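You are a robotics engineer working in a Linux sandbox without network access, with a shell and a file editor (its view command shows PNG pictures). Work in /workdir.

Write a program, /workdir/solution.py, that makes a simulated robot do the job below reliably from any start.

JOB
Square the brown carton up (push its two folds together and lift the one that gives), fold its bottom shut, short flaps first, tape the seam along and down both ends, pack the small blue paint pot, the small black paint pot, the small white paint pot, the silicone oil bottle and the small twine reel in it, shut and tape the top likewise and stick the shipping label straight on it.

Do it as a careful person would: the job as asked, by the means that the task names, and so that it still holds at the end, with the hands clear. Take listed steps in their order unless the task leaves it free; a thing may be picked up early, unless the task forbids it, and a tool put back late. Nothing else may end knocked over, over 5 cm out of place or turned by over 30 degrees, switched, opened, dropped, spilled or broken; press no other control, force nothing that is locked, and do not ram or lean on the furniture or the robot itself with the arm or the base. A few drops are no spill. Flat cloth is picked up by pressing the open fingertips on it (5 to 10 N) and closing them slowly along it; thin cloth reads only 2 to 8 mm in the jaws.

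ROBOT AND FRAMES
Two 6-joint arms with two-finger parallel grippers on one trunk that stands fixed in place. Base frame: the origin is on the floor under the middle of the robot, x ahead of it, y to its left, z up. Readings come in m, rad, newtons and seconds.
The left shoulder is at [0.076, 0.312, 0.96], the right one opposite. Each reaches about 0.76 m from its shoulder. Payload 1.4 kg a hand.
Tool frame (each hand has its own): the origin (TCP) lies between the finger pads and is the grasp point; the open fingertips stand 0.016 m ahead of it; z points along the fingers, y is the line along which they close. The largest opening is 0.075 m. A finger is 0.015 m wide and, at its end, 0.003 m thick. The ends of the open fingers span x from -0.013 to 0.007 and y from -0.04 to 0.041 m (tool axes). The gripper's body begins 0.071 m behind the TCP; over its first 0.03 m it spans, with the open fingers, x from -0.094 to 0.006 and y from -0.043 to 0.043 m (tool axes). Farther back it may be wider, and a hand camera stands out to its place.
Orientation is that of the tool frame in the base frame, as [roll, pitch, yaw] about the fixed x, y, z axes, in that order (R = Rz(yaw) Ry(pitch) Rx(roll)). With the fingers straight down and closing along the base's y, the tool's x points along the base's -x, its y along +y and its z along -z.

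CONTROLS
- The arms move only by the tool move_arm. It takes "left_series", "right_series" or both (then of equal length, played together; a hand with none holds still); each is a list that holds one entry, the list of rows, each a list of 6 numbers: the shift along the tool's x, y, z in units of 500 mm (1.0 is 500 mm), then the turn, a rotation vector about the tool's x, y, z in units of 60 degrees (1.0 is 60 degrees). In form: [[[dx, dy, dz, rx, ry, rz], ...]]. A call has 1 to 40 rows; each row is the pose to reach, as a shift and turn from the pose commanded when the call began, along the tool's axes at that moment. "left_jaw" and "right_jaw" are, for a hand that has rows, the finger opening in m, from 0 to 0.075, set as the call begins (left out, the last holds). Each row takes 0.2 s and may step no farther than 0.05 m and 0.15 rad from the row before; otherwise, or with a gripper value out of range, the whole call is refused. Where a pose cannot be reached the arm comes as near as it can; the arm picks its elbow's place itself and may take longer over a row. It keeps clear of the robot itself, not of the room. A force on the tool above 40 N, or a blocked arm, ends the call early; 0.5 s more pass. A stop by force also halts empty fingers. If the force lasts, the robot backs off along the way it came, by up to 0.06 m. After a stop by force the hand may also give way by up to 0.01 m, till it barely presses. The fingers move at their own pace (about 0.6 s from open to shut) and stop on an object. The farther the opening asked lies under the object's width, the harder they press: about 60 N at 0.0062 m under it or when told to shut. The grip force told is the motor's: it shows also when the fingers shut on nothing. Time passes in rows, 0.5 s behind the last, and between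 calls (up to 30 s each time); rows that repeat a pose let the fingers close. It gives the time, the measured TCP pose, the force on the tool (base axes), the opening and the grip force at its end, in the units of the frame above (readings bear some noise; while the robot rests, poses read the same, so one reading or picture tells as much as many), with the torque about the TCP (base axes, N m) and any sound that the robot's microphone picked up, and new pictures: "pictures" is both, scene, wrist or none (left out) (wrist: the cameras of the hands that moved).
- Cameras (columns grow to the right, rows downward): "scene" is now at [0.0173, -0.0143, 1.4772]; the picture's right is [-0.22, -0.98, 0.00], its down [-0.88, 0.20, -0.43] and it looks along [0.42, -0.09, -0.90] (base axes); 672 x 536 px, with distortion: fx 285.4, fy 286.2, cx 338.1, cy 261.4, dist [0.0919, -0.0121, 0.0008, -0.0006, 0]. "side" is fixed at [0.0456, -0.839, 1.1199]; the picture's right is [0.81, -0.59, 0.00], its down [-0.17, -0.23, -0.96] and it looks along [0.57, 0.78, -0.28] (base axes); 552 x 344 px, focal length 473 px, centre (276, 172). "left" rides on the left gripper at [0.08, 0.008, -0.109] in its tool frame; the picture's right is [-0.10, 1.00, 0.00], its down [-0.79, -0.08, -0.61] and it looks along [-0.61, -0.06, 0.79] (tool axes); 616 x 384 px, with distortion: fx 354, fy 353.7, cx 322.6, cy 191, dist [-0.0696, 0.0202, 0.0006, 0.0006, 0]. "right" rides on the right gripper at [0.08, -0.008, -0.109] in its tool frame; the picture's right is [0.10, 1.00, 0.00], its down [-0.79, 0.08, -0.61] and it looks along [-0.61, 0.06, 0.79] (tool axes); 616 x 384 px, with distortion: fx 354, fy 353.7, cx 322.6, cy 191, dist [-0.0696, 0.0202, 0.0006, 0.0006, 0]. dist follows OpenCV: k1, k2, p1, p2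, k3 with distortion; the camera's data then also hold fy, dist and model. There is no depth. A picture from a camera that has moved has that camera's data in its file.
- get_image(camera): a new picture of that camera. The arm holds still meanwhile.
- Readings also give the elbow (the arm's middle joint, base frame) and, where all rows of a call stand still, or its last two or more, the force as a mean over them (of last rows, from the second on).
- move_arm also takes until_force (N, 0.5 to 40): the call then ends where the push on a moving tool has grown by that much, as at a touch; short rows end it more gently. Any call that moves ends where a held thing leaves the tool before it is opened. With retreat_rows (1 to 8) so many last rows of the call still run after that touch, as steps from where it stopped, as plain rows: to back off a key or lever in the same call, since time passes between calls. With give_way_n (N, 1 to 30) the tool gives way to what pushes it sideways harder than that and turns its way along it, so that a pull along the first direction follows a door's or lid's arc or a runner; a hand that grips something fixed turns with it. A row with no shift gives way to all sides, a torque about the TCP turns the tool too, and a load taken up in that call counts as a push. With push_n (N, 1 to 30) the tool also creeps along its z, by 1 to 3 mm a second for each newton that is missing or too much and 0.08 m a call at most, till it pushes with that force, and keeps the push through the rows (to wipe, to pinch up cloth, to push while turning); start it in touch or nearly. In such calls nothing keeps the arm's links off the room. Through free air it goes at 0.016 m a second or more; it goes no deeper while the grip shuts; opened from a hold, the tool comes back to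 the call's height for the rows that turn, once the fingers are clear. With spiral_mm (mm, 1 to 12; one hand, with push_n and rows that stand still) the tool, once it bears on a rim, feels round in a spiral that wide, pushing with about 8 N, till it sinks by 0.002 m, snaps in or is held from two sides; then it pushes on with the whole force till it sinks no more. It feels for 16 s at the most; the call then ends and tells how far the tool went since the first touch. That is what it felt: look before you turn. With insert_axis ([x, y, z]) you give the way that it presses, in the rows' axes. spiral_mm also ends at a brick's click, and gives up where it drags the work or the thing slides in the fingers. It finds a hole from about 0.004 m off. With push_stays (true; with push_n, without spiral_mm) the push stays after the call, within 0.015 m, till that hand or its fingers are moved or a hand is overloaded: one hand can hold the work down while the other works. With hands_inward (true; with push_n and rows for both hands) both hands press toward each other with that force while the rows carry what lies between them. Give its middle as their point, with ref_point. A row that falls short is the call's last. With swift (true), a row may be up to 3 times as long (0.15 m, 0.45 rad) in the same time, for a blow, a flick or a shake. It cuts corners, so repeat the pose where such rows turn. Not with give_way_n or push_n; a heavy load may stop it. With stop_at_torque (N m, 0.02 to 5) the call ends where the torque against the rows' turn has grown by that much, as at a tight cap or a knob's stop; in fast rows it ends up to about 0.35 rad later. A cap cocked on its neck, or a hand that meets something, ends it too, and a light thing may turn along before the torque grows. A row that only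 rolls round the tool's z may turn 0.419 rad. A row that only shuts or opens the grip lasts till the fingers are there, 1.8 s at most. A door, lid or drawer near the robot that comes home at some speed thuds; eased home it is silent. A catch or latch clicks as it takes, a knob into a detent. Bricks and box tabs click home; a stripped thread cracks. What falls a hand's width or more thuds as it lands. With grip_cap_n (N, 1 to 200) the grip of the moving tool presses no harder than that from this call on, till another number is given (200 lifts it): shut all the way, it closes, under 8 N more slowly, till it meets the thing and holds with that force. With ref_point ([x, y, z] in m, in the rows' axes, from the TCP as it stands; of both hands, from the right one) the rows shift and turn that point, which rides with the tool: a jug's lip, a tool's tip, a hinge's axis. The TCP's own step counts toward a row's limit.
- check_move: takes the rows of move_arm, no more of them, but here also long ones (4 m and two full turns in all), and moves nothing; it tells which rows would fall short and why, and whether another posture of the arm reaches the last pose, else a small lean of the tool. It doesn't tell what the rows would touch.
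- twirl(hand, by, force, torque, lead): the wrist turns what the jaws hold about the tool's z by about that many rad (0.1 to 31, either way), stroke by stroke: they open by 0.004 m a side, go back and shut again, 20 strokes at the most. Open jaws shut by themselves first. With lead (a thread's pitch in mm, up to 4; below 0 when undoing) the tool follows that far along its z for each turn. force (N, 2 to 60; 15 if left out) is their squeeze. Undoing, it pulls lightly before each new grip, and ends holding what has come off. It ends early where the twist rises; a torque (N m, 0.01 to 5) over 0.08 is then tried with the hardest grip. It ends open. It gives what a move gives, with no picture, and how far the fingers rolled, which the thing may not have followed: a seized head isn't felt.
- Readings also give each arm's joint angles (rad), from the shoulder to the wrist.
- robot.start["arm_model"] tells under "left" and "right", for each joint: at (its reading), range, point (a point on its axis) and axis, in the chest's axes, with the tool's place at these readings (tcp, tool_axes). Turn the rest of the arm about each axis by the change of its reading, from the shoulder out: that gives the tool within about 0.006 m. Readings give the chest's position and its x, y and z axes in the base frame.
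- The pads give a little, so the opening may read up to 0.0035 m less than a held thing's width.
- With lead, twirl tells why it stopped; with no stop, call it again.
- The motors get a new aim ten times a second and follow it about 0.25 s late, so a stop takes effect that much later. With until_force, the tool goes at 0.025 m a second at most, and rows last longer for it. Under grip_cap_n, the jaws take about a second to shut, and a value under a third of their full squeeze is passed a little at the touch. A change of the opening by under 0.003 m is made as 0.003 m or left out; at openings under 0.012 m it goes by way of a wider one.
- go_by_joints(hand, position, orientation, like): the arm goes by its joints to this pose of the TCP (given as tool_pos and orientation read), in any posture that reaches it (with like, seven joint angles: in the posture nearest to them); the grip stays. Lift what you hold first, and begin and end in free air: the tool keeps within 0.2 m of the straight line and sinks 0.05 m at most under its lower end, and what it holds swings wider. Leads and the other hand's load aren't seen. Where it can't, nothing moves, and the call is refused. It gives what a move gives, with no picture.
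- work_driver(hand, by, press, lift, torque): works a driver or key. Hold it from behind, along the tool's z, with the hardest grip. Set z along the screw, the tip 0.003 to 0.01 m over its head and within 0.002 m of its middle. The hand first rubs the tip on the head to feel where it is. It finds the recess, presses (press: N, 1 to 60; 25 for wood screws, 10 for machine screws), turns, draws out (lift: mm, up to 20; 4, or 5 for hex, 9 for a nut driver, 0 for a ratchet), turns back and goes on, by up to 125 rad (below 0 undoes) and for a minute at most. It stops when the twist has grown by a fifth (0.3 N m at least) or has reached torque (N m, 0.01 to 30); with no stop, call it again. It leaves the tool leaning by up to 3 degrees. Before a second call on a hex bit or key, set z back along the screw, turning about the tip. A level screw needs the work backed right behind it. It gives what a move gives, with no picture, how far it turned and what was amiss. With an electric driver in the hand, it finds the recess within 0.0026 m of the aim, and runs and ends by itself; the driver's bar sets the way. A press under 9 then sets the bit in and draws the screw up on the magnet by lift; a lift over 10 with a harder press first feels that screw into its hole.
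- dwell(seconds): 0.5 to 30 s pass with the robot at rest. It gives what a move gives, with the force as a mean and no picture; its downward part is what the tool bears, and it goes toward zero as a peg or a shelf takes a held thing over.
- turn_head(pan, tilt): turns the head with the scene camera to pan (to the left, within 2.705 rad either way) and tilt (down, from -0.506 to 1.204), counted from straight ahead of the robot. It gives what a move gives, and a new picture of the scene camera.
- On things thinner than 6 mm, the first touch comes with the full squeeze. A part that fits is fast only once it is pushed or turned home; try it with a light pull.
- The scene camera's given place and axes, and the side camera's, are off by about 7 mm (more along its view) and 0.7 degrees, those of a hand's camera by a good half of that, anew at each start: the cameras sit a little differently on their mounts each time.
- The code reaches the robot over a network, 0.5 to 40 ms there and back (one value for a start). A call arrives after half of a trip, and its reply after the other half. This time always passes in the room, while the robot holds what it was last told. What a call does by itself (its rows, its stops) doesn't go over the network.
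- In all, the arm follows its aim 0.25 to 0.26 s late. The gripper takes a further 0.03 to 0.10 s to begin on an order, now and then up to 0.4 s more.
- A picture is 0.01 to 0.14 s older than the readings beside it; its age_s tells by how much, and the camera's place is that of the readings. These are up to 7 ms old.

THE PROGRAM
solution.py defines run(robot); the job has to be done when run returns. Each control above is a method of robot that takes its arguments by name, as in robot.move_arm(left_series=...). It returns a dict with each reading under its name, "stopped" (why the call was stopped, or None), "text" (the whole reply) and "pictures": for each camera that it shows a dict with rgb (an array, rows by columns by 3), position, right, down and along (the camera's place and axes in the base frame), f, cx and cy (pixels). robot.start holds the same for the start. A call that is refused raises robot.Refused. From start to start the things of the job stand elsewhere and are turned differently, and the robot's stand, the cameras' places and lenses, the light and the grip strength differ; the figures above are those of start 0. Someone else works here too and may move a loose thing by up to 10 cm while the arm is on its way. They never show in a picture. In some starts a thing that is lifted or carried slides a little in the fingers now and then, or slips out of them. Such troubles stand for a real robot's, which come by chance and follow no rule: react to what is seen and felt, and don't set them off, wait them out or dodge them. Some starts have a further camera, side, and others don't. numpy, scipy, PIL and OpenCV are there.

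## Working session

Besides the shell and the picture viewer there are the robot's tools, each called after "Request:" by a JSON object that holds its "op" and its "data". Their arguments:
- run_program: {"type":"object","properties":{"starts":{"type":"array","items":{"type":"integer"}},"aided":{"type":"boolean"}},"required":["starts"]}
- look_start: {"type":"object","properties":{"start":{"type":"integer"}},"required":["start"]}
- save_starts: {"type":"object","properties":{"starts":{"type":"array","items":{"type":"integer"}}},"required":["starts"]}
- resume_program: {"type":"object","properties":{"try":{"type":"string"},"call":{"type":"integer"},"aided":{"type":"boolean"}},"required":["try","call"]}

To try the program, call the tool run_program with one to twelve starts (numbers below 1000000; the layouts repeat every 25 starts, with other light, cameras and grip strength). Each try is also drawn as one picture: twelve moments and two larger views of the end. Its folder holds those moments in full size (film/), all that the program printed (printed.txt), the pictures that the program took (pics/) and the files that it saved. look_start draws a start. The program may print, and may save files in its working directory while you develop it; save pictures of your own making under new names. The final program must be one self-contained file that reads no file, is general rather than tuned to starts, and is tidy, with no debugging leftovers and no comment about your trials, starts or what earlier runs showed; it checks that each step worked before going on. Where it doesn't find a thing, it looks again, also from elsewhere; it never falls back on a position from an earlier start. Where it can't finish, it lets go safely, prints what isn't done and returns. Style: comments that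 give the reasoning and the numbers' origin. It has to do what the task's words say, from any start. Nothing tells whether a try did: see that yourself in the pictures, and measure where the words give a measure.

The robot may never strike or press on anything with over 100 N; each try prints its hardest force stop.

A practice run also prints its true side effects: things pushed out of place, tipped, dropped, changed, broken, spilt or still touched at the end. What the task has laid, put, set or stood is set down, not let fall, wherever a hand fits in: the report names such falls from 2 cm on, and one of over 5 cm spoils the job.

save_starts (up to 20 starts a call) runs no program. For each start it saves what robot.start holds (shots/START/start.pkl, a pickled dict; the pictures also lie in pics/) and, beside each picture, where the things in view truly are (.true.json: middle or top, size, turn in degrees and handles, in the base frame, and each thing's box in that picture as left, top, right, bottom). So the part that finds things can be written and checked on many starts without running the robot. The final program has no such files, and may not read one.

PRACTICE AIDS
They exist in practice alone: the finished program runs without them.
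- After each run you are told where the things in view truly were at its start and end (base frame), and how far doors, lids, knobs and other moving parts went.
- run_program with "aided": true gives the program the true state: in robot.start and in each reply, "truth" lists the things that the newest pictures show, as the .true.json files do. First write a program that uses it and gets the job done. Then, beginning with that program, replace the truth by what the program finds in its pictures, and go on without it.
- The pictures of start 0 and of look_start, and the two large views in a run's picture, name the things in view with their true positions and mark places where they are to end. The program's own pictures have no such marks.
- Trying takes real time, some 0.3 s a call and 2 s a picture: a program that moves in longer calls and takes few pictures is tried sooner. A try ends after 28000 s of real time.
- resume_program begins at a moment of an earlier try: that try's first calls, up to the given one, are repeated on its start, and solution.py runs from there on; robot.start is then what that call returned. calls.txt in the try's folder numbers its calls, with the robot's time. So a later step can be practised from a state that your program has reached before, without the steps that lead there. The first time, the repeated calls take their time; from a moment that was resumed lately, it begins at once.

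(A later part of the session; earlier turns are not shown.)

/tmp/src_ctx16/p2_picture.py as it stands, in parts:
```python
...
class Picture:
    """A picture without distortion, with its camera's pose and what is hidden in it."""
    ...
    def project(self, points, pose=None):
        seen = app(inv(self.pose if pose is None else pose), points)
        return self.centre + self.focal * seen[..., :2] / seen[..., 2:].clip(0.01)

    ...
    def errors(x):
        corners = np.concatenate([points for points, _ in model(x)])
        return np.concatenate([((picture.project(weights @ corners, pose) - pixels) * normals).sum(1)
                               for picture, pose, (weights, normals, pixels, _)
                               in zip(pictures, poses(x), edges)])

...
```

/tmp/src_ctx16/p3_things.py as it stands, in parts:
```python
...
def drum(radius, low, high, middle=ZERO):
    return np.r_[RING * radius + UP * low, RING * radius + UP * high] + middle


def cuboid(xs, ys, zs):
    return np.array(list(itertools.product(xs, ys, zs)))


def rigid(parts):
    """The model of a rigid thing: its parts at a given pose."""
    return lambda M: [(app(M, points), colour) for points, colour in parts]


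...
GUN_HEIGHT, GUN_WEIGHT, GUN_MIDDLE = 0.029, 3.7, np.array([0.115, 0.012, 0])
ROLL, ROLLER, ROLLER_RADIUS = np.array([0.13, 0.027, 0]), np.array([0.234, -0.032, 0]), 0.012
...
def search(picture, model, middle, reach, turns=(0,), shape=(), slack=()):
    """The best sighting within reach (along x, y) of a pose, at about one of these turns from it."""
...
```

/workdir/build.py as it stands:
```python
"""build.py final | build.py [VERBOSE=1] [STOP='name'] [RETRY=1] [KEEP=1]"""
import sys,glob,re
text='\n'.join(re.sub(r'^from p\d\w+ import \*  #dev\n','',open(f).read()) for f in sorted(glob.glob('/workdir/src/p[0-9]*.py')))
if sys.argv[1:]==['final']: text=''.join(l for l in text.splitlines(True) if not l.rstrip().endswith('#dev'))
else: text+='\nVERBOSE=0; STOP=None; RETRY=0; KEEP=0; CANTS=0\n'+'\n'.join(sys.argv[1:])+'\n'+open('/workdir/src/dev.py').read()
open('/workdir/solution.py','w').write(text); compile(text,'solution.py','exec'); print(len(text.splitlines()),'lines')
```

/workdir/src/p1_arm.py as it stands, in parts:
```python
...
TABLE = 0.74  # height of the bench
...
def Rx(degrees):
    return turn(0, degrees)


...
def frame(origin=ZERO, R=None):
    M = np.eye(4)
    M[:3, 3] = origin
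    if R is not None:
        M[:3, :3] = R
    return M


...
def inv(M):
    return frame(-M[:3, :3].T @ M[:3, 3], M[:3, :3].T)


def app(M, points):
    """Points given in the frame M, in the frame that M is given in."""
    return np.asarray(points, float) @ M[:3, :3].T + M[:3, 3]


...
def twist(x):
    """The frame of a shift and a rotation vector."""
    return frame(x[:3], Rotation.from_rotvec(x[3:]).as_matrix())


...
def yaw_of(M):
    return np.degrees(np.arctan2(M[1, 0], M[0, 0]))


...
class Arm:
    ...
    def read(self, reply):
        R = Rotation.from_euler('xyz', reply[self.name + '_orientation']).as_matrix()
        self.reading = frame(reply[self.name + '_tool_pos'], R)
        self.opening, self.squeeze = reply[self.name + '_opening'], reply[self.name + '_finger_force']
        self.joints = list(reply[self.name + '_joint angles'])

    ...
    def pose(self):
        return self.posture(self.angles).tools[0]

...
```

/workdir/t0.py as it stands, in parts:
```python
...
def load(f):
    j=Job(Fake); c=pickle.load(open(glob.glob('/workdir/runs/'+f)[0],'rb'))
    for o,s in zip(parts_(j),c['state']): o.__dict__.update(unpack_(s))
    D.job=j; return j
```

```bash
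cd /workdir && grep -l "heard .* thud" runs/1[0-2]*/out.txt | while read f; do echo $f $(grep -A3 "heard .* thud" $f | grep "Could not\|thud" | cut -c1-90 | tr '\n' ' '); done; python3 - <<'E'
import cv2,glob,numpy as np,re
ims=[]
for r in ['123_start35','123_start45','120_start59','120_start45']:
    fs=sorted(glob.glob(f'runs/{r}/pics/*_scene.png'),key=lambda f:int(re.search(r'(\d+)_\w+\.png',f)[1]))
    f=sorted(glob.glob(f'runs/{r}/film/*.png'))[-1]
    im=cv2.imread(fs[-1]); cv2.putText(im,r,(5,20),0,0.7,(0,255,255),2); ims.append(im)
cv2.imwrite('v/m.png',np.vstack([np.hstack(ims[i:i+2]) for i in (0,2)]))
E
```

```text
runs/100_start26/out.txt heard 429 thud Could not tape the first half of the bottom seam: a move was stopped in row 20 (right hand
runs/120_start59/out.txt heard 565 thud Could not tape the second half of the bottom seam: a move ended early: stopped in row 3 (r
runs/123_start35/out.txt heard 521 thud Could not tape the second half of the bottom seam: a move ended early: stopped in row 16 (
runs/123_start45/out.txt heard 337 thud Could not tape the first half of the bottom seam: a move ended early: stopped in row 29 (r
```

View /workdir/v/m.png

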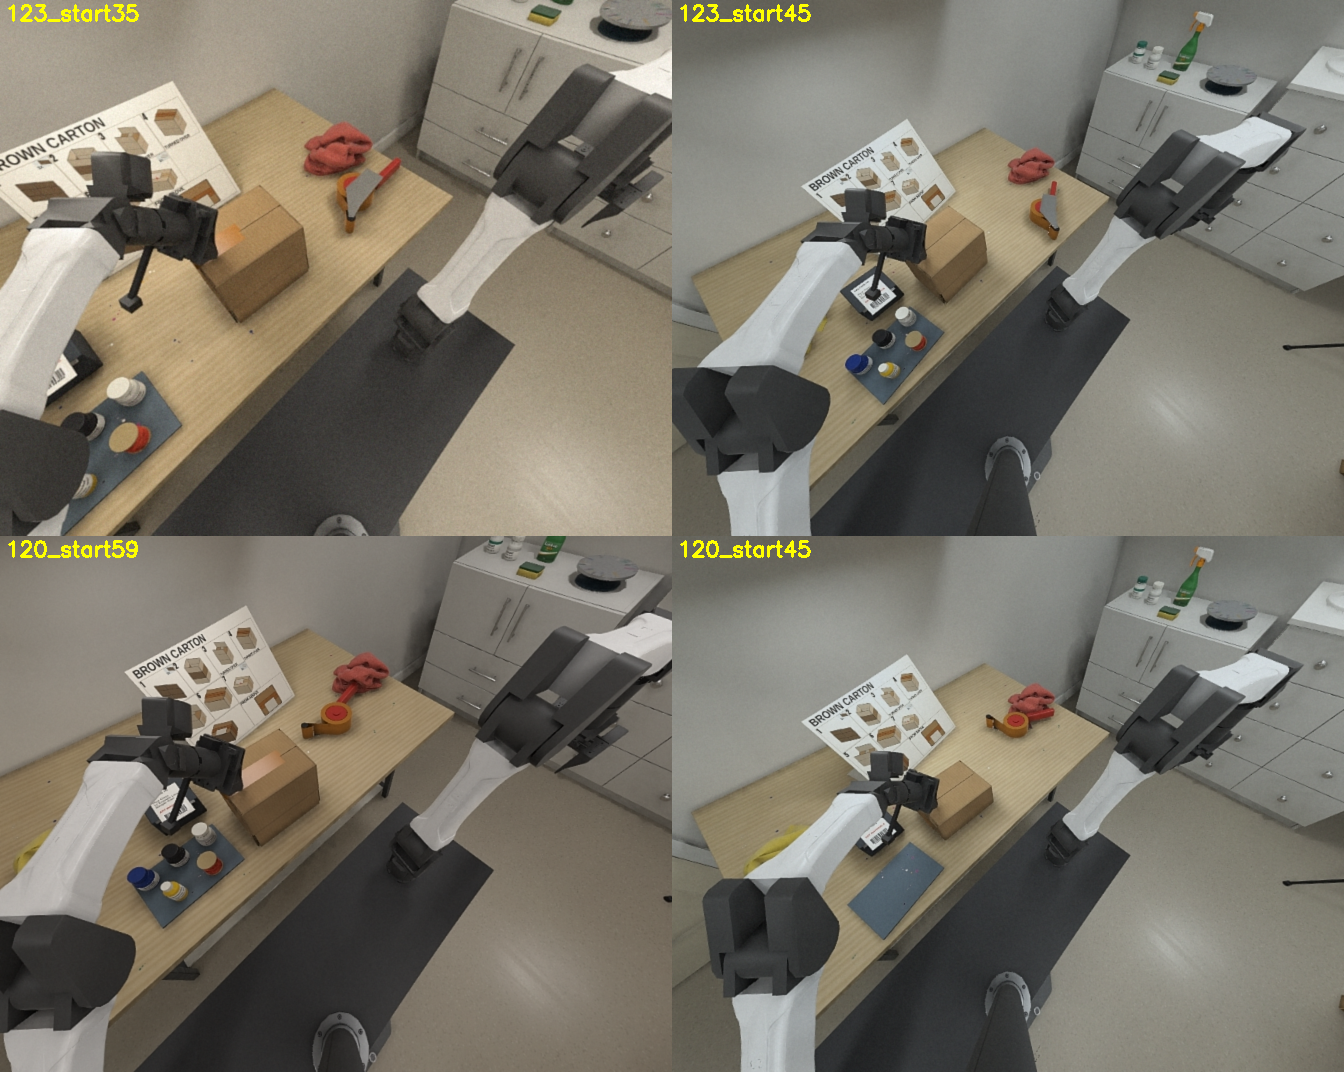

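```bash
cd /workdir && sed -n '1,/    def look_at_end/p' src/p4_bench.py | sed -n '1,20p;/^class Workplace/,$p'; sed -n '/^def measure/,$p' src/p3_things.py
```

```text
from p3_things import *  #dev

# ---------------------------------------------------------------------------------------------
# The job: what is known of the bench, and the tape gun's handling
# ---------------------------------------------------------------------------------------------

PARKED = {'left': frame([0.2, 0.58, 1.0], aim(50, 10)), 'right': frame([0.0, -0.66, 0.98], aim(-100, 10))}
# Before anything is found: all that lies on the bench is under 0.1 m high, but for a card that
# stands at its back.
LYING_THINGS = block(on_table(0.6, 0), 0.8, 1.8, 0.09)
BACK, BACK_HEIGHT = 0.68, 0.29

# Two grips on the gun's handle, in the gun's frame. The plain one reaches it as it is found, with
# more tilt the farther off that is. The working one is turned half round, so that the wrist can hold the gun nose down at the carton;
# it needs the gun to lie turned outward.
PLAIN_GRIPS = [frame([0.025, 0, -0.002], axes(Ry(-tilt) @ -UP, [-1, 0, 0])) for tilt in (0, 12, 24, 36)]
WORKING_GRIP = frame([0.048, 0, -0.005], axes(Ry(-15) @ -UP, [1, 0, 0]))
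HANDLE = 0.014, 0.028  # what the opening reads on it
FULL_GRIP = 200

class Workplace:
    """Keeps track of the things on the bench, and finds them again when they have moved."""

    def __init__(self, robot):
        self.rig = Rig(robot)
        self.left, self.right = self.rig.arms
        self.eye = Eye(self.rig)
        self.edge = None
        self.lying, self.square, self.far_flaps = None, 2.0, OPEN  # the carton while it does not stand
        self.carton = None
        self.gun = self.gun_home = self.gun_rest = self.grip = None
        self.feeder = None
        self.items = {}

    def feeder_box(self):
        return Box(self.feeder @ frame([0.015, 0, -LABEL_HEIGHT / 2]), [0.145, 0.12, LABEL_HEIGHT])

    def clutter(self, *without):
        """Boxes round all that is on the bench, but for the things named."""
        if self.edge is None:
            return [LYING_THINGS, block(on_table(BACK + 0.2, -0.15), 0.4, 0.8, BACK_HEIGHT)]
        boxes = {'back': block(on_table(max(BACK, self.edge + 0.44) + 0.2, -0.15), 0.4, 0.8, BACK_HEIGHT),
                 'feeder': self.feeder_box()}
        if self.carton is not None:
            boxes['carton'] = self.carton.box()
        else:
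            corners = np.concatenate([plate.corners() for plate in lying_plates(frame(), self.square, self.far_flaps)])
            low, high = corners.min(0), corners.max(0)
            boxes['carton'] = Box(self.lying @ frame((low + high) / 2), high - low)
        if self.grip is None:
            boxes['handle'] = Box(self.gun, [0.12, 0.022, 0.03])
            boxes['gun'] = Box(self.gun @ frame([0.16, 0.018, 0]), [0.17, 0.125, 2 * GUN_HEIGHT])
        for item, pose in self.items.items():
            boxes[item] = block(pose, item.width, item.width, item.height)
        return [box for name, box in boxes.items() if name not in without]

    def park(self, *arms):
        """Move hands out of the head camera's view."""
        for arm in arms or self.rig.arms:
            if apart(arm.pose, PARKED[arm.name]) > 0.06:
                arm.travel(PARKED[arm.name], self.clutter())

    def find(self, what, model, middle, reach, turns=(0,), shape=(), slack=(), picture=None, free=None):
        """Search for a thing; if that fails, again with the free hands parked and the head turned."""
        def pictures():
            yield picture or self.eye.scene()
            self.park(*(self.rig.arms if free is None else free))
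            for head in (HEAD, *OTHER_HEADS):
                yield self.eye.scene(head)

        sightings = []
        for each in pictures():
            seen = search(each, model, middle, reach, turns, shape, slack)
            check(what, seen, each, model)  #dev
            if seen.clear:
                return seen
            sightings += [seen] * seen.sure
        if not sightings:
            raise Trouble(f'the {what} is not to be seen')
        return max(sightings, key=lambda seen: seen.share)

    def track(self, what, model, pose, turns=(0,), shape=(), slack=(), hand=None, picture=None, free=None):
        """Measure a thing where it was last, with a hand's camera if one is given, or else search."""
        near = self.eye.take(hand.name) if hand else picture or self.eye.scene()
        seen = measure([near], model, pose, shape, slack)
        check(what, seen, near, model)  #dev
        if seen.clear:
            return seen
        # Someone else may have moved it by 0.1 m.
        return self.find(what, model, pose, (0.14, 0.14), turns, shape, slack, None if hand else near, free)

    def approach(self, locate, hover):
        """Bring the hands near a thing, and again if it has moved meanwhile or they had to leave."""
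        pose = locate(False)
        for _ in range(3):
            hover()
            hands = [arm.pose for arm in self.rig.arms]
            before, pose = pose, locate(True)
            if apart(pose, before) < 0.012 and np.linalg.norm(turn_between(pose, before)) < 0.15:
                if any(apart(arm.pose, hand) > 0.02 for arm, hand in zip(self.rig.arms, hands)):
                    hover()
                return
        raise Trouble('it does not stay in its place')

    def lying_model(self, pose, square):
        return card(lying_plates(pose, square, self.far_flaps))

    def locate_lying(self, near=False):
        seen = self.track('carton', self.lying_model, self.lying, range(-30, 31, 10), [self.square],
                          [0.1 if self.square < 3 else 8])
        self.lying, self.square = seen.pose, seen.shape[0]
        return self.lying

    def locate_carton(self, near=False, free=None):
        """With a hand near it, less of the carton is seen, so its shape is then taken as known."""
        carton, picture = self.carton, self.eye.scene()
        for _ in range(2):
            seen = self.track('carton', carton.model, carton.pose, range(-75, 91, 15), [carton.square, *carton.flaps],
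                              [1] * 5 if near else [5, 6, 6, 6, 6], picture=picture, free=free)
            carton.pose, carton.square, carton.flaps, picture = seen.pose, seen.shape[0], seen.shape[1:], seen.pictures[0]
            expected, carton.flaps = carton.flaps, carton.raised_flaps(picture)
            if (carton.flaps == expected).all():
                break
            print('   OPEN', carton.flaps.round())  #dev
        return carton.pose

    def locate_item(self, item, hand=None, picture=None):
        seen = self.track(item.name, item.model, self.items[item], hand=hand, picture=picture)
        # Whether it stands on the mat or beside it makes 4 mm in its measured place.
        foot = ground(seen.pictures[0], *seen.pose[:2, 3])[0]
        if abs(foot[2, 3] - seen.pose[2, 3]) > MAT / 2:
            foot[:3, 3] = measure(seen.pictures, item.model, foot).pose[:3, 3]
        self.items[item] = foot
        return foot

    def look_at_end(self):
def measure(pictures, model, guess, shape=(), slack=()):
    """Fits model(pose, *shape) near a guess: the pose shifts and turns on the bench."""
    def placed(x):
        return frame(guess[:3, 3] + [x[0], x[1], 0], Rz(x[2]) @ guess[:3, :3])

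    def parts(x):
        return model(placed(x), *(shape + x[3:]))

    x, doubt, share = fit(pictures, parts, [0.01, 0.01, 8, *slack], (0.016, 0.01, 0.006, 0.004))
    score = max(picture.best_shift(parts(x), ZERO[None])[1] for picture in pictures)
    return Sighting(pictures, placed(x), shape + x[3:], doubt, share, score)


def search(picture, model, middle, reach, turns=(0,), shape=(), slack=()):
    """The best sighting within reach (along x, y) of a pose, at about one of these turns from it."""
    # A thing looks much the same within 8 cm, so one drawing serves a tile of twice that.
    tiles = [np.linspace(-r, r, 2 * int(np.ceil(r / 0.08)) + 1) for r in reach]
    shifts = np.array(list(itertools.product(*[np.arange(0, 2 * (t[1] - t[0]), 0.003) - (t[1] - t[0])
                                               for t in tiles], [0])))
    found = []
    for x, y, by in itertools.product(tiles[0][1::2], tiles[1][1::2], turns):
        seed = frame(middle[:3, 3] + [x, y, 0], Rz(by) @ middle[:3, :3])
        shift, score = picture.best_shift(model(seed, *shape), shifts)
        found.append((score, moved(seed, shift)))
    found.sort(key=lambda pair: -pair[0])
    return max((measure([picture], model, pose, shape, slack) for _, pose in found[:3]), key=lambda seen: seen.merit)


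def bench_edge(picture):
    """The x at which the bench begins; its edge runs along y."""
    xs, ys = np.arange(0.14, 0.5, 0.003), np.arange(-0.72, 0.3, 0.01)
    pixels = picture.project(cuboid(xs, ys, [TABLE]))
    seen = (picture.at(picture.hidden, pixels) == 0).reshape(len(xs), -1)
    wood = picture.at(picture.layer('bench'), pixels).reshape(len(xs), -1)
    rise = (wood[4:] - wood[:-4]) * seen[4:] * seen[:-4]
    return xs[2 + np.convolve(rise.sum(1), np.ones(3), 'same').argmax()]


def ground(picture, x, y):
    """A level frame on the mat or the bench at x, y, and the share of a disc there that shows it."""
    pixels = picture.project(np.r_[RING[::2] * 0.015, RING * 0.03] + [x, y, TABLE + MAT / 2])
    seen = picture.at(picture.hidden, pixels) == 0
    mat, bench = ((picture.at(picture.layer(colour), pixels) * seen).mean() for colour in ('mat', 'bench'))
    return frame([x, y, TABLE + MAT * (mat > bench)]), max(mat, bench)


# Pan and tilt from which the head sees the whole bench, and two others to look again from.
HEAD, OTHER_HEADS = (-0.35, 1.0), ((0.15, 0.95), (-0.8, 1.0))
BALL = np.r_[RING, RING[:, [2, 0, 1]], RING[:, [1, 2, 0]]]


class Eye:
    """The cameras. Its pictures come with corrected poses and with the arms marked as hidden."""

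    def __init__(self, rig):
        self.rig, self.head, self.bench = rig, None, {}
        self.errors = {name: np.zeros(6) for name in ('scene', 'left', 'right')}
        self.mounts = {arm.name: inv(arm.reading) @ Picture(rig.robot.start['pictures'][arm.name]).told
                       for arm in rig.arms}

    def hand_cameras(self, arm, angles):
        return arm.posture(angles).tools @ self.mounts[arm.name] @ twist(self.errors[arm.name])

    def take(self, camera):
        picture = Picture(self.rig.call('get_image', camera=camera)['pictures'][camera])
        picture.pose = picture.told @ twist(self.errors[camera])
        for arm in self.rig.arms:
            if arm.name == camera:
                picture.pose = self.hand_cameras(arm, arm.angles)[0]
                # The hand is dark, so the dark pixels near its drawing are taken for it too.
                hand = [finger_points(arm.opening, 1), finger_points(arm.opening, -1),
                        HAND_BODY[HAND_BODY[:, 2] > -0.09]]
                drawn = picture.draw([app(arm.pose, part) for part in hand])
                dark = (cv2.dilate(drawn, np.ones((31, 31))) > 0) & (picture.tones[..., 2] < 4.45)
                picture.hidden |= cv2.dilate(drawn | dark, np.ones((7, 7))) > 0
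        for arm in self.rig.arms:
            if arm.name != camera:
                balls = arm.balls(loaded=False)
                balls = balls[app(inv(picture.pose), balls[:, :3])[:, 2] > balls[:, 3] + 0.02]
                picture.hide([ball[:3] + (ball[3] + 0.005) * BALL for ball in balls])
        picture.bench = self.bench[camera] if camera in self.bench else bench_tones([picture])
        return picture

    def scene(self, head=HEAD):
        if head != self.head:
            self.rig.call('turn_head', pan=head[0], tilt=head[1])
            self.head = head
        return self.take('scene')

    def viewpoints(self, arm, points, boxes, count=7):
        """Postures, as unlike as can be, from which the hand's camera sees most of the points."""
        # The ranges keep the hand over the bench and the joints off their stops.
        Q = np.random.default_rng(0).uniform([-1.3, -0.4, 0.6, -1.4, 0.3, -1.9],
                                             [1.5, 1.2, 2.6, 1.4, 2.8, 1.9], (200000, 6))
        cameras = self.hand_cameras(arm, Q)
        seen = (points - cameras[:, None, :3, 3]) @ cameras[:, :3, :3]
        u, v = np.moveaxis(seen[..., :2] / seen[..., 2:].clip(0.01), 2, 0)
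        # The shut fingers fill a wedge at the bottom of the picture.
        share = ((abs(u) < 0.8) & (v > -0.48) & (v < np.minimum(0.35, abs(u) - 0.1))).mean(1)
        # From 33 degrees up, the camera looks over the things that stand beside the points.
        away = np.linalg.norm(seen.mean(1), axis=1)
        good = (share > 0.8) & (away < 0.58) & (cameras[:, 2, 3] - TABLE > 0.55 * away)
        Q = Q[good][arm.room(Q[good], boxes) > 0.04]
        self.candidates = len(Q)  #dev
        if len(Q) < count:
            raise Trouble(f'the {arm.name} camera cannot be brought over the carton')
        chosen = [Q[np.linalg.norm(Q - Q.mean(0), axis=1).argmax()]]
        while len(chosen) < count:
            chosen.append(Q[cdist(Q, chosen).min(1).argmax()])
        return sorted(chosen, key=lambda q: q[0])

    def calibrate(self, flat, scenes, views):
        """Finds the joints' and cameras' errors from pictures of the flat carton, whose size is known.

        views holds (arm, angles, picture). Returns where the carton lies.
        """
        names = list(self.errors)
        for name in names:
            own = scenes if name == 'scene' else [picture for arm, _, picture in views if arm.name == name]
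            self.bench[name] = bench_tones(own, app(flat, np.r_[RING * 0.03, RING * 0.06] + [0, -HALF_WIDTH, 0]))
            for picture in own:
                picture.bench, picture.layers = self.bench[name], {}

        def cameras(x):
            self.errors = dict(zip(names, x[3:21].reshape(3, 6)))
            self.rig.left.zero, self.rig.right.zero = x[21:].reshape(2, 6)
            return ([picture.told @ twist(self.errors['scene']) for picture in scenes]
                    + [self.hand_cameras(arm, angles)[0] for arm, angles, _ in views])

        def placed(x):
            return flat @ frame([x[0], x[1], 0], Rz(x[2]))

        # The cameras' errors are as the robot's description gives them; its 2 to 6 degrees at the
        # hand are shared among the joints, most at the wrist.
        spread = np.r_[0.02, 0.02, 2, 0.007, 0.007, 0.012, [0.012] * 3, 2 * ([0.003] * 3 + [0.006] * 3),
                       2 * [0.02, 0.02, 0.02, 0.035, 0.045, 0.05]]
        x, _, share = fit(scenes + [picture for _, _, picture in views], lambda x: flat_carton(placed(x)),
                          spread, (0.06, 0.04, 0.025, 0.015, 0.008, 0.004), cameras)
        print('  calibration', round(share, 2), (x[3:6] * 1000).round(), np.degrees(x[21:]).round(1))  #dev
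        if share < 0.6:
            self.bench = {}
            cameras(0 * x)
            raise Trouble('the pictures of the flat carton do not agree')
        return placed(x)
```

```bash
cd /workdir && sed -n '/    def survey/,/    def take_gun/p' src/p4_bench.py; sed -n '1,/^def fit/p' src/p2_picture.py; cat t0.py
```

```text
    def survey(self):
        """Calibrate on the flat carton, then find everything else."""
        self.park()
        flat = self.find('flat carton', flat_carton, on_table(0.45, -0.18), (0.2, 0.2), range(-40, 41, 10)).pose
        scenes, views = [self.eye.scene()], []
        flat = measure(scenes, flat_carton, flat).pose
        for arm in self.rig.arms:
            outline = app(flat, RING * [0.14, 0.2, 0] + [0, -HALF_WIDTH, 0])
            for angles in self.eye.viewpoints(arm, outline, self.clutter()):
                arm.travel(arm.posture(angles).tools[0], self.clutter(), jaw=0)
                picture = self.eye.take(arm.name)
                views.append((arm, arm.angles, picture))
            self.park(arm)
        scenes.append(self.eye.scene())
        again = measure(scenes[1:], flat_carton, flat)
        if not again.sure or apart(again.pose, flat) > 0.003:
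            raise Trouble('the carton was moved during the calibration')
        self.lying = self.eye.calibrate(flat, scenes, views)
        picture = self.eye.scene()
        self.gun = self.gun_home = self.find('tape gun', gun, frame([0.44, -0.56, TABLE + GUN_HEIGHT]),
                                             (0.2, 0.24), range(-40, 41, 10), picture=picture).pose
        self.feeder = self.find('label', feeder, frame([0.6, 0.1, TABLE + LABEL_HEIGHT]), (0.2, 0.3),
                                range(-30, 31, 15), picture=picture).pose
        self.items = {item: self.find(item.name, item.model, frame([0.44, 0.12, TABLE + MAT]), (0.24, 0.32),
                                      picture=picture).pose for item in ITEMS}
        self.edge = bench_edge(picture)

    def take_gun(self, grip, free=None):
from p1_arm import *  #dev

# ---------------------------------------------------------------------------------------------
# Pictures
#
# A thing is modelled as a list of parts, each the corners of a convex solid and a colour; later
# parts cover earlier ones, and a part whose colour is None may look anyhow.
# It is found by sliding its drawing over the picture, and measured by
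# fitting the drawing's outlines to the colour edges.
# ---------------------------------------------------------------------------------------------

# Colours are told by (log red/green, log green/blue, log brightness), less the bench's values in
# the same camera. That takes out the camera's colour cast and the light; shade only changes the last.
CARD_TINT = np.array([0.09, 0.115])


def ramp(value, none, full):
    return ((value - none) / (full - none)).clip(0, 1).astype(np.float32)


def card_share(rg, gb, light):
    brown = (rg * CARD_TINT[0] + gb * CARD_TINT[1]) / (CARD_TINT @ CARD_TINT)
    aside = (rg * CARD_TINT[1] - gb * CARD_TINT[0]) / (CARD_TINT @ CARD_TINT)
    return ramp(brown, 0.19, 0.81) * ramp(np.abs(aside) / (0.25 + 0.2 * np.abs(brown)), 2, 1)


def band(value, low, high, soft):
    return ramp(value, low - soft, low) * ramp(value, high + soft, high)


# Typical tones: red (0.9, 0), tape (0.3, 0.55), yellow (0.1, 1.1), blue (-0.4, -0.9), white and
# black (-0.1, -0.2), the mat (-0.22, -0.3). Each ramp lies halfway to the colours next to it.
COLOURS = {
    'card': card_share,
    'bench': lambda rg, gb, light: band(rg, -0.025, 0.05, 0.03) * band(gb, -0.04, 0.07, 0.04),
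    'buff': lambda rg, gb, light: band(rg, -0.03, 0.15, 0.15) * band(gb, 0.03, 0.2, 0.2),
    'red': lambda rg, gb, light: ramp(rg, 0.3, 0.65) * ramp(gb, 0.45, 0.2),
    'tape': lambda rg, gb, light: band(rg, 0.18, 0.45, 0.12) * ramp(gb, 0.17, 0.4),
    'yellow': lambda rg, gb, light: ramp(rg, 0.45, 0.3) * ramp(gb, 0.2, 0.7),
    'blue': lambda rg, gb, light: ramp(gb, -0.4, -0.68),
    'mat': lambda rg, gb, light: band(rg, -0.36, -0.17, 0.07) * band(gb, -0.45, -0.2, 0.12) * ramp(light, -0.1, -0.4),
    'white': lambda rg, gb, light: (band(rg, -0.14, -0.03, 0.07) * ramp(gb, -0.05, -0.13)
                                    * ramp(light, -0.55, 0.0)),
    'black': lambda rg, gb, light: (band(rg, -0.17, 0.0, 0.08) * band(gb, -0.35, -0.08, 0.15)
                                    * ramp(light, -0.6, -1.1)),
}


class Picture:
    """A picture without distortion, with its camera's pose and what is hidden in it."""

    def __init__(self, shot):
        self.focal = np.array([shot['f'], shot.get('fy', shot['f'])])
        self.centre = np.array([shot['cx'], shot['cy']])
        self.told = self.pose = frame(shot['position'], axes(shot['along'], shot['right']))
        rgb = np.asarray(shot['rgb'], np.uint8)
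        self.shape = rows, columns = rgb.shape[:2]
        lens = np.r_[np.c_[np.diag(self.focal), self.centre], [UP]]
        u, v = cv2.initUndistortRectifyMap(lens, np.array(shot.get('dist', [0] * 5), float), None, lens,
                                           (columns, rows), cv2.CV_32FC1)
        rgb = cv2.remap(rgb, u, v, cv2.INTER_CUBIC, borderMode=cv2.BORDER_REPLICATE)
        self.rgb = rgb  #dev
        self.hidden = (u < 2) | (v < 2) | (u > columns - 3) | (v > rows - 3)
        self.hidden[[0, -1]] = self.hidden[:, [0, -1]] = True
        logs = np.log(cv2.GaussianBlur(rgb.astype(np.float32), (0, 0), 0.6) + 4)
        self.tones = np.dstack([logs[..., :2] - logs[..., 1:], logs.mean(2)])
        self.bench, self.layers = ZERO, {}

    def layer(self, colour):
        """For each pixel how much of it has this colour, from 0 to 1."""
        if colour not in self.layers:
            self.layers[colour] = COLOURS[colour](*np.moveaxis(self.tones - self.bench, 2, 0))
        return self.layers[colour]

    def project(self, points, pose=None):
        seen = app(inv(self.pose if pose is None else pose), points)
        return self.centre + self.focal * seen[..., :2] / seen[..., 2:].clip(0.01)

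    def scale(self, parts):
        """Pixels to the metre at the parts."""
        middle = np.concatenate([points for points, _ in parts]).mean(0)
        return self.focal[0] / np.linalg.norm(middle - self.pose[:3, 3])

    @staticmethod
    def at(image, pixels):
        """The image's values at these (column, row) places, interpolated."""
        return map_coordinates(image, [pixels[..., 1], pixels[..., 0]], float, order=1, mode='nearest')

    def draw(self, solids):
        """For each pixel the number of the last solid that covers it, counted from 1."""
        canvas = np.zeros(self.shape, np.uint8)
        for number, points in enumerate(solids, 1):
            hull = cv2.convexHull((self.project(points).clip(-4000, 4000) * 16).astype(np.int32))
            cv2.fillConvexPoly(canvas, hull, number, shift=4)
        return canvas

    def masks(self, parts):
        """For each colour the pixels in which the parts show it, and the pixels that tell nothing."""
        canvas = self.draw([points for points, _ in parts])
        colours = ['background'] + [colour for _, colour in parts]
        masks = {colour: np.array([c == colour for c in colours])[canvas] for colour in colours[1:]}
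        return masks, masks.pop(None, np.zeros(self.shape, bool))

    def hide(self, solids):
        self.hidden |= self.draw(solids) > 0

    def tones_at(self, points):
        """The tones at those of the points that are in view and well lit."""
        pixels = self.project(points)
        pixels = pixels[self.at(self.hidden, pixels) == 0].round().astype(int)
        tones = self.tones[pixels[:, 1], pixels[:, 0]]
        return tones[tones[:, 2] > 4.3]

    def best_shift(self, parts, shifts):
        """Of these shifts of the parts, the one that covers most of their colours, and its score.

        A rim round the parts counts against them where their colours go on beyond the outline.
        """
        masks, unknown = self.masks(parts)
        masks = {colour: mask.astype(np.uint8) for colour, mask in masks.items() if mask.any()}
        if not masks:
            return shifts[0], 0.0
        rims = {colour: (cv2.dilate(mask, np.ones((11, 11))) - mask) * ~unknown for colour, mask in masks.items()}
        x, y, width, height = cv2.boundingRect(sum(masks.values()) + sum(rims.values()))
        middle = np.concatenate([points for points, _ in parts]).mean(0)
        places = self.project(middle + shifts) - self.project(middle) + [x + width // 2, y + height // 2]
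        scores = np.zeros(len(shifts))
        for colour, mask in masks.items():
            kernel = (mask / mask.sum() - 0.7 * rims[colour] / (rims[colour].sum() + 1))[y:y + height, x:x + width]
            seen = np.where(self.hidden, np.float32(0.25), self.layer(colour))
            scores += self.at(cv2.filter2D(seen, -1, kernel, borderType=cv2.BORDER_CONSTANT), places)
        return shifts[scores.argmax()], scores.max() / len(masks)

    def edges(self, parts, reach):
        """Pairs points on the parts' outlines with the colour edges within reach (m) of them.

        Returns the points as weights on the parts' corners, the outline's normals, the edges'
        pixels, and how many points were in view.
        """
        corners = np.concatenate([points for points, _ in parts])
        pixels, (masks, unknown) = self.project(corners), self.masks(parts)
        hidden = self.hidden | unknown
        reach = int(np.clip(reach * self.scale(parts), 3, 50))
        width = max(2, reach // 4)
        offsets = np.arange(-reach - width, reach + width + 1)
        found, in_view, first = [(np.zeros((0, len(corners))), np.zeros((0, 2)), np.zeros((0, 2)))], 0, 0
        drawn = {colour: cv2.GaussianBlur(mask.astype(np.float32), (0, 0), 1) for colour, mask in masks.items()}
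        for points, colour in parts:
            hull = cv2.convexHull(pixels[first:first + len(points)].astype(np.float32), returnPoints=False)
            begin, end = first + hull[:, 0], first + np.roll(hull[:, 0], -1)
            first += len(points)
            if colour is None:
                continue
            # One point to about 6 mm of outline.
            counts = np.ceil(np.linalg.norm(corners[end] - corners[begin], axis=1) / 0.006).astype(int)
            along = np.concatenate([(np.arange(n) + 0.5) / n for n in counts])[:, None]
            begin, end = np.repeat(begin, counts), np.repeat(end, counts)
            weights = np.eye(len(corners))[begin] * (1 - along) + np.eye(len(corners))[end] * along
            spots, normals = self.project(weights @ corners), (pixels[end] - pixels[begin])[:, ::-1] * [1, -1]
            normals /= np.linalg.norm(normals, axis=1, keepdims=True) + 1e-9
            inside, on, outside = (self.at(drawn[colour], spots + k * normals) for k in (-2, 0, 2))
            free = (inside - outside > 0.6) & (on < 0.85) & (self.at(hidden, spots + 3 * normals) == 0)
            free &= self.at(hidden, spots - 2 * normals) == 0
            if not free.any():
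                continue
            weights, spots, normals = weights[free], spots[free], normals[free]
            in_view += len(spots)
            lines = spots[:, None] + normals[:, None] * offsets[:, None]
            step = np.array([[1.0] * width + [0.0] + [-1.0] * width]) / width
            drop = cv2.filter2D(self.at(self.layer(colour), lines), -1, step)
            drop *= cv2.filter2D(self.at(self.hidden, lines), -1, np.ones_like(step)) < 0.5
            # Of two edges the nearer one is preferred; a parabola gives the place between pixels.
            drop = (drop * (1 - 0.3 * (offsets / reach) ** 2))[:, width:-width]
            peak = drop.argmax(1).clip(1, 2 * reach - 1)
            before, top, after = (drop[np.arange(len(peak)), peak + k] for k in (-1, 0, 1))
            good = (top > 0.4) & (np.minimum(before, after) > 0) & (np.maximum(before, after) <= top)
            shift = peak - reach + 0.5 * (before - after) / np.minimum(before - 2 * top + after, -1e-6)
            found.append((weights[good], normals[good], (spots + normals * shift[:, None])[good]))
        return [np.concatenate(column) for column in zip(*found)] + [in_view]


def fit(pictures, model, spread, reaches, cameras=None):
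import sys,pickle,numpy as np,glob
S={'__name__':'sol'}; exec(compile(open('/workdir/solution.py').read(),'solution.py','exec'),S); globals().update({k:v for k,v in S.items() if k[0]!='_'}); unpack_=S['unpack_']
class Fake:
    class Refused(Exception): pass
    start=pickle.load(open('/workdir/shots/0/start.pkl','rb'))
def load(f):
    j=Job(Fake); c=pickle.load(open(glob.glob('/workdir/runs/'+f)[0],'rb'))
    for o,s in zip(parts_(j),c['state']): o.__dict__.update(unpack_(s))
    D.job=j; return j
```

```bash
cd /workdir && for r in 123_start35 123_start45 120_start59 120_start45; do echo $r $(grep "^   ck " runs/$r/out.txt | tr -d ' ' | tr '\n' ' ') $(grep -h "Could not" runs/$r/out.txt | cut -c1-100 | head -3); done; python3 - <<'E'
import cv2,json,numpy as np,glob,re
out=[]
for r,P in (('123_start35',[0.34,-0.64,0.77]),('123_start45',[0.33,-0.62,0.77])):
    fs=sorted(glob.glob(f'runs/{r}/pics/*_scene.png'),key=lambda f:int(re.search(r'(\d+)_\w+\.png',f)[1]))
    f=fs[-1]; c=json.load(open(f[:-4]+'.json')); P=np.array(P)
    d=P-np.array(c['position']); z=d@c['along']; u=c['cx']+c['f']*(d@c['right'])/z; v=c['cy']+c['f']*(d@c['down'])/z; k=300/(c['f']*0.2/z)
    out.append(cv2.warpAffine(cv2.imread(f),np.array([[k,0,300-k*u],[0,k,300-k*v]]),(600,600),flags=cv2.INTER_CUBIC))
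cv2.imwrite('v/m.png',np.hstack(out))
E
sed -n '/^def fit/,$p' src/p2_picture.py; sed -n '/^class Sighting/,/^def measure/p' src/p3_things.py; sed -n '/^def rigid/,/^$/p;/^def drum/,/^$/p' src/p3_things.py
```

```text
123_start35 ck117 ck162 ck213 ck277 ck379 ck472 ck495 ck532 ck558 ck584 Could not tape the first half of the bottom seam: the tape does not cover the seam. Could not tape the second half of the bottom seam: a move ended early: stopped in row 16 (right hand Could not tape the second half of the bottom seam: the tape gun is not to be seen.
123_start45 ck137 ck188 ck233 ck289 ck349 ck390 ck442 Could not tape the first half of the bottom seam: a move ended early: stopped in row 29 (right hand) Could not tape the first half of the bottom seam: the tape gun is not to be seen. Could not tape the first half of the bottom seam: the tape gun is not to be seen.
120_start59 ck137 ck208 ck251 ck303 ck336 ck441 ck511 ck534 ck576 ck602 ck628 Could not tape the first half of the bottom seam: a move ended early: stopped in row 1 (right hand): Could not tape the first half of the bottom seam: the tape does not cover the seam. Could not tape the second half of the bottom seam: a move ended early: stopped in row 3 (right hand)
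120_start45 ck164 ck213 ck260 ck344 ck376 ck480 ck564 ck598 ck668 ck713 ck738 ck763 ck788 ck813 ck838 ck891 ck957 ck977 ck1023 ck1063 ck1103 Could not square the carton up: a move ended early: stopped in row 4 (right hand): the force on the Could not tape the first half of the bottom seam: a move ended early: stopped in row 2 (right hand): Could not tape the first half of the bottom seam: the tape does not cover the seam.
def fit(pictures, model, spread, reaches, cameras=None):
    """Fits model(x), a list of parts, to the pictures, with x held near 0 by its spread.

    With cameras(x) the pictures' poses are fitted too. Returns x, its standard deviations, and
    the share of the visible outline that has an edge within 2 pixels or 2 mm.
    """
    spread = np.asarray(spread, float)
    x = np.zeros(len(spread))

    def poses(x):
        return cameras(x) if cameras else [picture.pose for picture in pictures]

    def errors(x):
        corners = np.concatenate([points for points, _ in model(x)])
        return np.concatenate([((picture.project(weights @ corners, pose) - pixels) * normals).sum(1)
                               for picture, pose, (weights, normals, pixels, _)
                               in zip(pictures, poses(x), edges)])

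    for reach in reaches:
        edges = [picture.edges(model(x), reach) for picture in pictures]
        # Errors beyond a fifth of the reach count less and less.
        tolerance = np.concatenate([np.full(len(found[0]), np.clip(reach * picture.scale(model(x)) / 5, 0.8, 10))
                                    for picture, found in zip(pictures, edges)])
        for _ in range(3):
            error = errors(x)
            slopes = np.array([(errors(x + d) - error) * 1e3 for d in np.diag(spread * 1e-3)]).T
            weighted = slopes.T * 0.25 / tolerance ** 2 / (1 + (error / tolerance) ** 2) ** 2
            doubt = np.linalg.inv(weighted @ slopes + np.eye(len(x)))
            x = x - spread * (doubt @ (weighted @ error + x / spread))
        for picture, pose in zip(pictures, poses(x)):
            picture.pose = pose
    near = max(2, 0.002 * min(picture.scale(model(x)) for picture in pictures))
    in_view = sum(found[3] for found in edges)
    return x, spread * np.sqrt(np.diag(doubt)), (np.abs(errors(x)) < near).sum() / max(in_view, 8)


def bench_tones(pictures, on_card=None):
    """The bench's tones in one camera's pictures.

    They lie a known step from the carton's, which are read at the points on_card. Without such
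    points they are the commonest tones that have that brown beside them.
    """
    places = np.mgrid[0.38:0.7:0.006, -0.7:0.4:0.006].reshape(2, -1).T
    tones = np.concatenate([picture.tones_at(np.c_[places, np.full(len(places), TABLE)]) for picture in pictures])
    if on_card is None:
        bins = np.arange(-0.15, 0.6, 0.005)
        count = cv2.GaussianBlur(np.histogram2d(tones[:, 0], tones[:, 1], [bins, bins])[0], (0, 0), 2.5)
        i, j = (CARD_TINT / 0.005).round().astype(int)
        both = count[:-i, :-j] + np.minimum(count[i:, j:], 2 * count[:-i, :-j])
        tint = bins[list(np.unravel_index(both.argmax(), both.shape))] + 0.0025
    else:
        tint = np.median(np.concatenate([picture.tones_at(on_card) for picture in pictures]), axis=0)[:2] - CARD_TINT
    near = np.linalg.norm(tones[:, :2] - tint, axis=1) < 0.04
    return np.median(tones[near], axis=0) if near.any() else ZERO
class Sighting:
    """Where a thing was seen, its further measures, and how far to trust that."""

    def __init__(self, pictures, pose, shape, doubt, share, score):
        self.pictures, self.pose, self.shape = pictures, pose, shape
        self.doubt, self.share, self.score, self.merit = doubt, share, score, score + 0.5 * share

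    @property
    def sure(self):
        """Most of the outline is there, the colours fill it, and its place is known to 4 mm."""
        return bool(self.share > 0.55 and self.score > 0.35 and self.doubt[:2].max() < 0.004)

    @property
    def clear(self):
        """No second look is needed. A model with free measures can be bent to fit a wrong place."""
        return self.sure and (self.share > 0.75 or not len(self.shape))


def measure(pictures, model, guess, shape=(), slack=()):
def drum(radius, low, high, middle=ZERO):
    return np.r_[RING * radius + UP * low, RING * radius + UP * high] + middle

def rigid(parts):
    """The model of a rigid thing: its parts at a given pose."""
    return lambda M: [(app(M, points), colour) for points, colour in parts]
```

View /workdir/v/m.png

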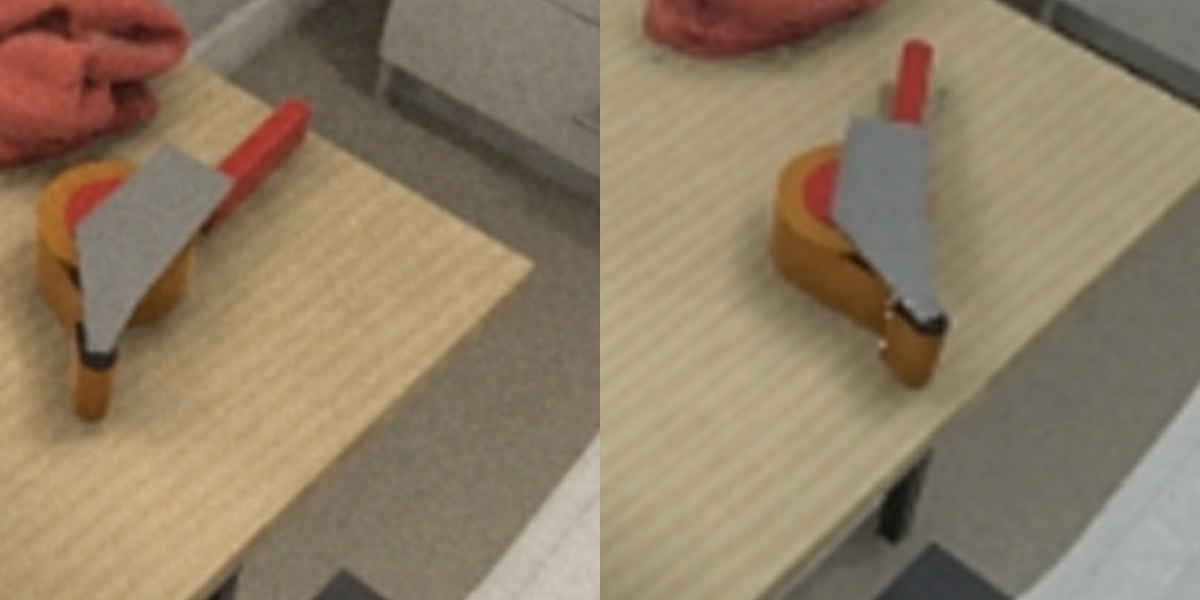

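```bash
cd /workdir && python build.py VERBOSE=1 RETRY=1 >/dev/null && cat > /tmp/g1.py <<'E'
exec(open('t0.py').read())
import json,re,time
from PIL import Image
def pic(j,f):
    c=json.load(open(f[:-4]+'.json')); c['rgb']=np.array(Image.open(f).convert('RGB')); p=Picture(c); p.pose=p.told@twist(j.eye.errors['scene']); p.bench=j.eye.bench['scene']; return p
def last(r): return sorted(glob.glob(f'runs/{r}/pics/*_scene.png'),key=lambda f:int(re.search(r'(\d+)_\w+\.png',f)[1]))
if __name__=='__main__':
  PL=np.array([[0.04,-0.015,-0.028],[0.04,0.03,-0.028],[0.14,0.045,-0.028],[0.235,-0.022,-0.028],[0.23,-0.042,-0.028]])
  over=rigid([(cuboid((-0.06, 0.07), (-0.011, 0.011), (-0.0135, 0.0135)), 'red'),
             (np.r_[drum(0.012, -0.026, 0.026, ROLLER), drum(0.012, -0.026, 0.026, [0.18, 0, 0])], None),
             (drum(0.053, -0.0245, 0.0245, ROLL), 'tape'), (drum(0.0355, -0.024,-0.023, ROLL), 'red'),(PL,None)])
  ims=[]
  for r,ck,corners in (('123_start35','ck0532.pkl',[(165,143),(235,178),(75,228),(87,352),(113,352),(158,275)]),('123_start45','ck0349.pkl',[(250,117),(328,125),(233,217),(300,300),(340,315),(330,230)])):
    j=load(f'{r}/{ck}'); f=last(r)[-1]; p=pic(j,f); t=time.time()
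    s=search(p,over,frame([0.42,-0.66,TABLE+GUN_HEIGHT],Rx(180)),(0.16,0.16),range(0,360,20))
    print(r,s.pose[:3,3].round(3),round(yaw_of(s.pose)),round(s.share,2),round(s.score,2),s.doubt.round(4),round(time.time()-t,1))
    c=json.load(open(f[:-4]+'.json')); P=np.array([0.34,-0.64,0.77] if '35' in r else [0.33,-0.62,0.77])
    d=P-np.array(c['position']); z=d@c['along']; u=c['cx']+c['f']*(d@c['right'])/z; v=c['cy']+c['f']*(d@c['down'])/z; k=300/(c['f']*0.2/z)
    px=(np.array(corners,float)-300)/k+[u,v]; K=np.array([[c['f'],0,c['cx']],[0,c.get('fy',c['f']),c['cy']],[0,0,1]])
    n=cv2.undistortPoints(px[:,None],K,np.array(c['dist'],float))[:,0]; ray=np.c_[n,np.ones(len(n))]@p.pose[:3,:3].T
    W=p.pose[:3,3]+ray*((TABLE+GUN_HEIGHT+0.026-p.pose[2,3])/ray[:,2:]); print((app(inv(s.pose),W)*1000).round())
    im=cv2.resize(p.rgb[...,::-1].copy(),None,fx=5,fy=5)
    for pts,col in over(s.pose): cv2.polylines(im,[cv2.convexHull(((p.project(pts)+0.5)*5).astype(np.int32))],True,(0,255,0) if col else (255,0,255))
    q=(p.project(app(s.pose,GUN_MIDDLE))*5).astype(int); ims.append(im[q[1]-250:q[1]+250,q[0]-250:q[0]+250])
  cv2.imwrite('v/m.png',np.hstack(ims))
E
python /tmp/g1.py
```

```text
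123_start35 [ 0.439 -0.712  0.769] 97 0.76 0.63 [0.001 0.002 0.688] 2.5
[[ 58.  40. -26.]
 [ 57. -16. -26.]
 [157.  42. -26.]
 [235. -25. -26.]
 [225. -38. -26.]
 [158. -24. -26.]]
123_start45 [ 0.454 -0.768  0.769] 123 0.87 0.68 [0.002 0.002 0.841] 2.6
[[ 58.  40. -26.]
 [ 56. -14. -26.]
 [154.  39. -26.]
 [217. -13. -26.]
 [225. -39. -26.]
 [153. -25. -26.]]
```

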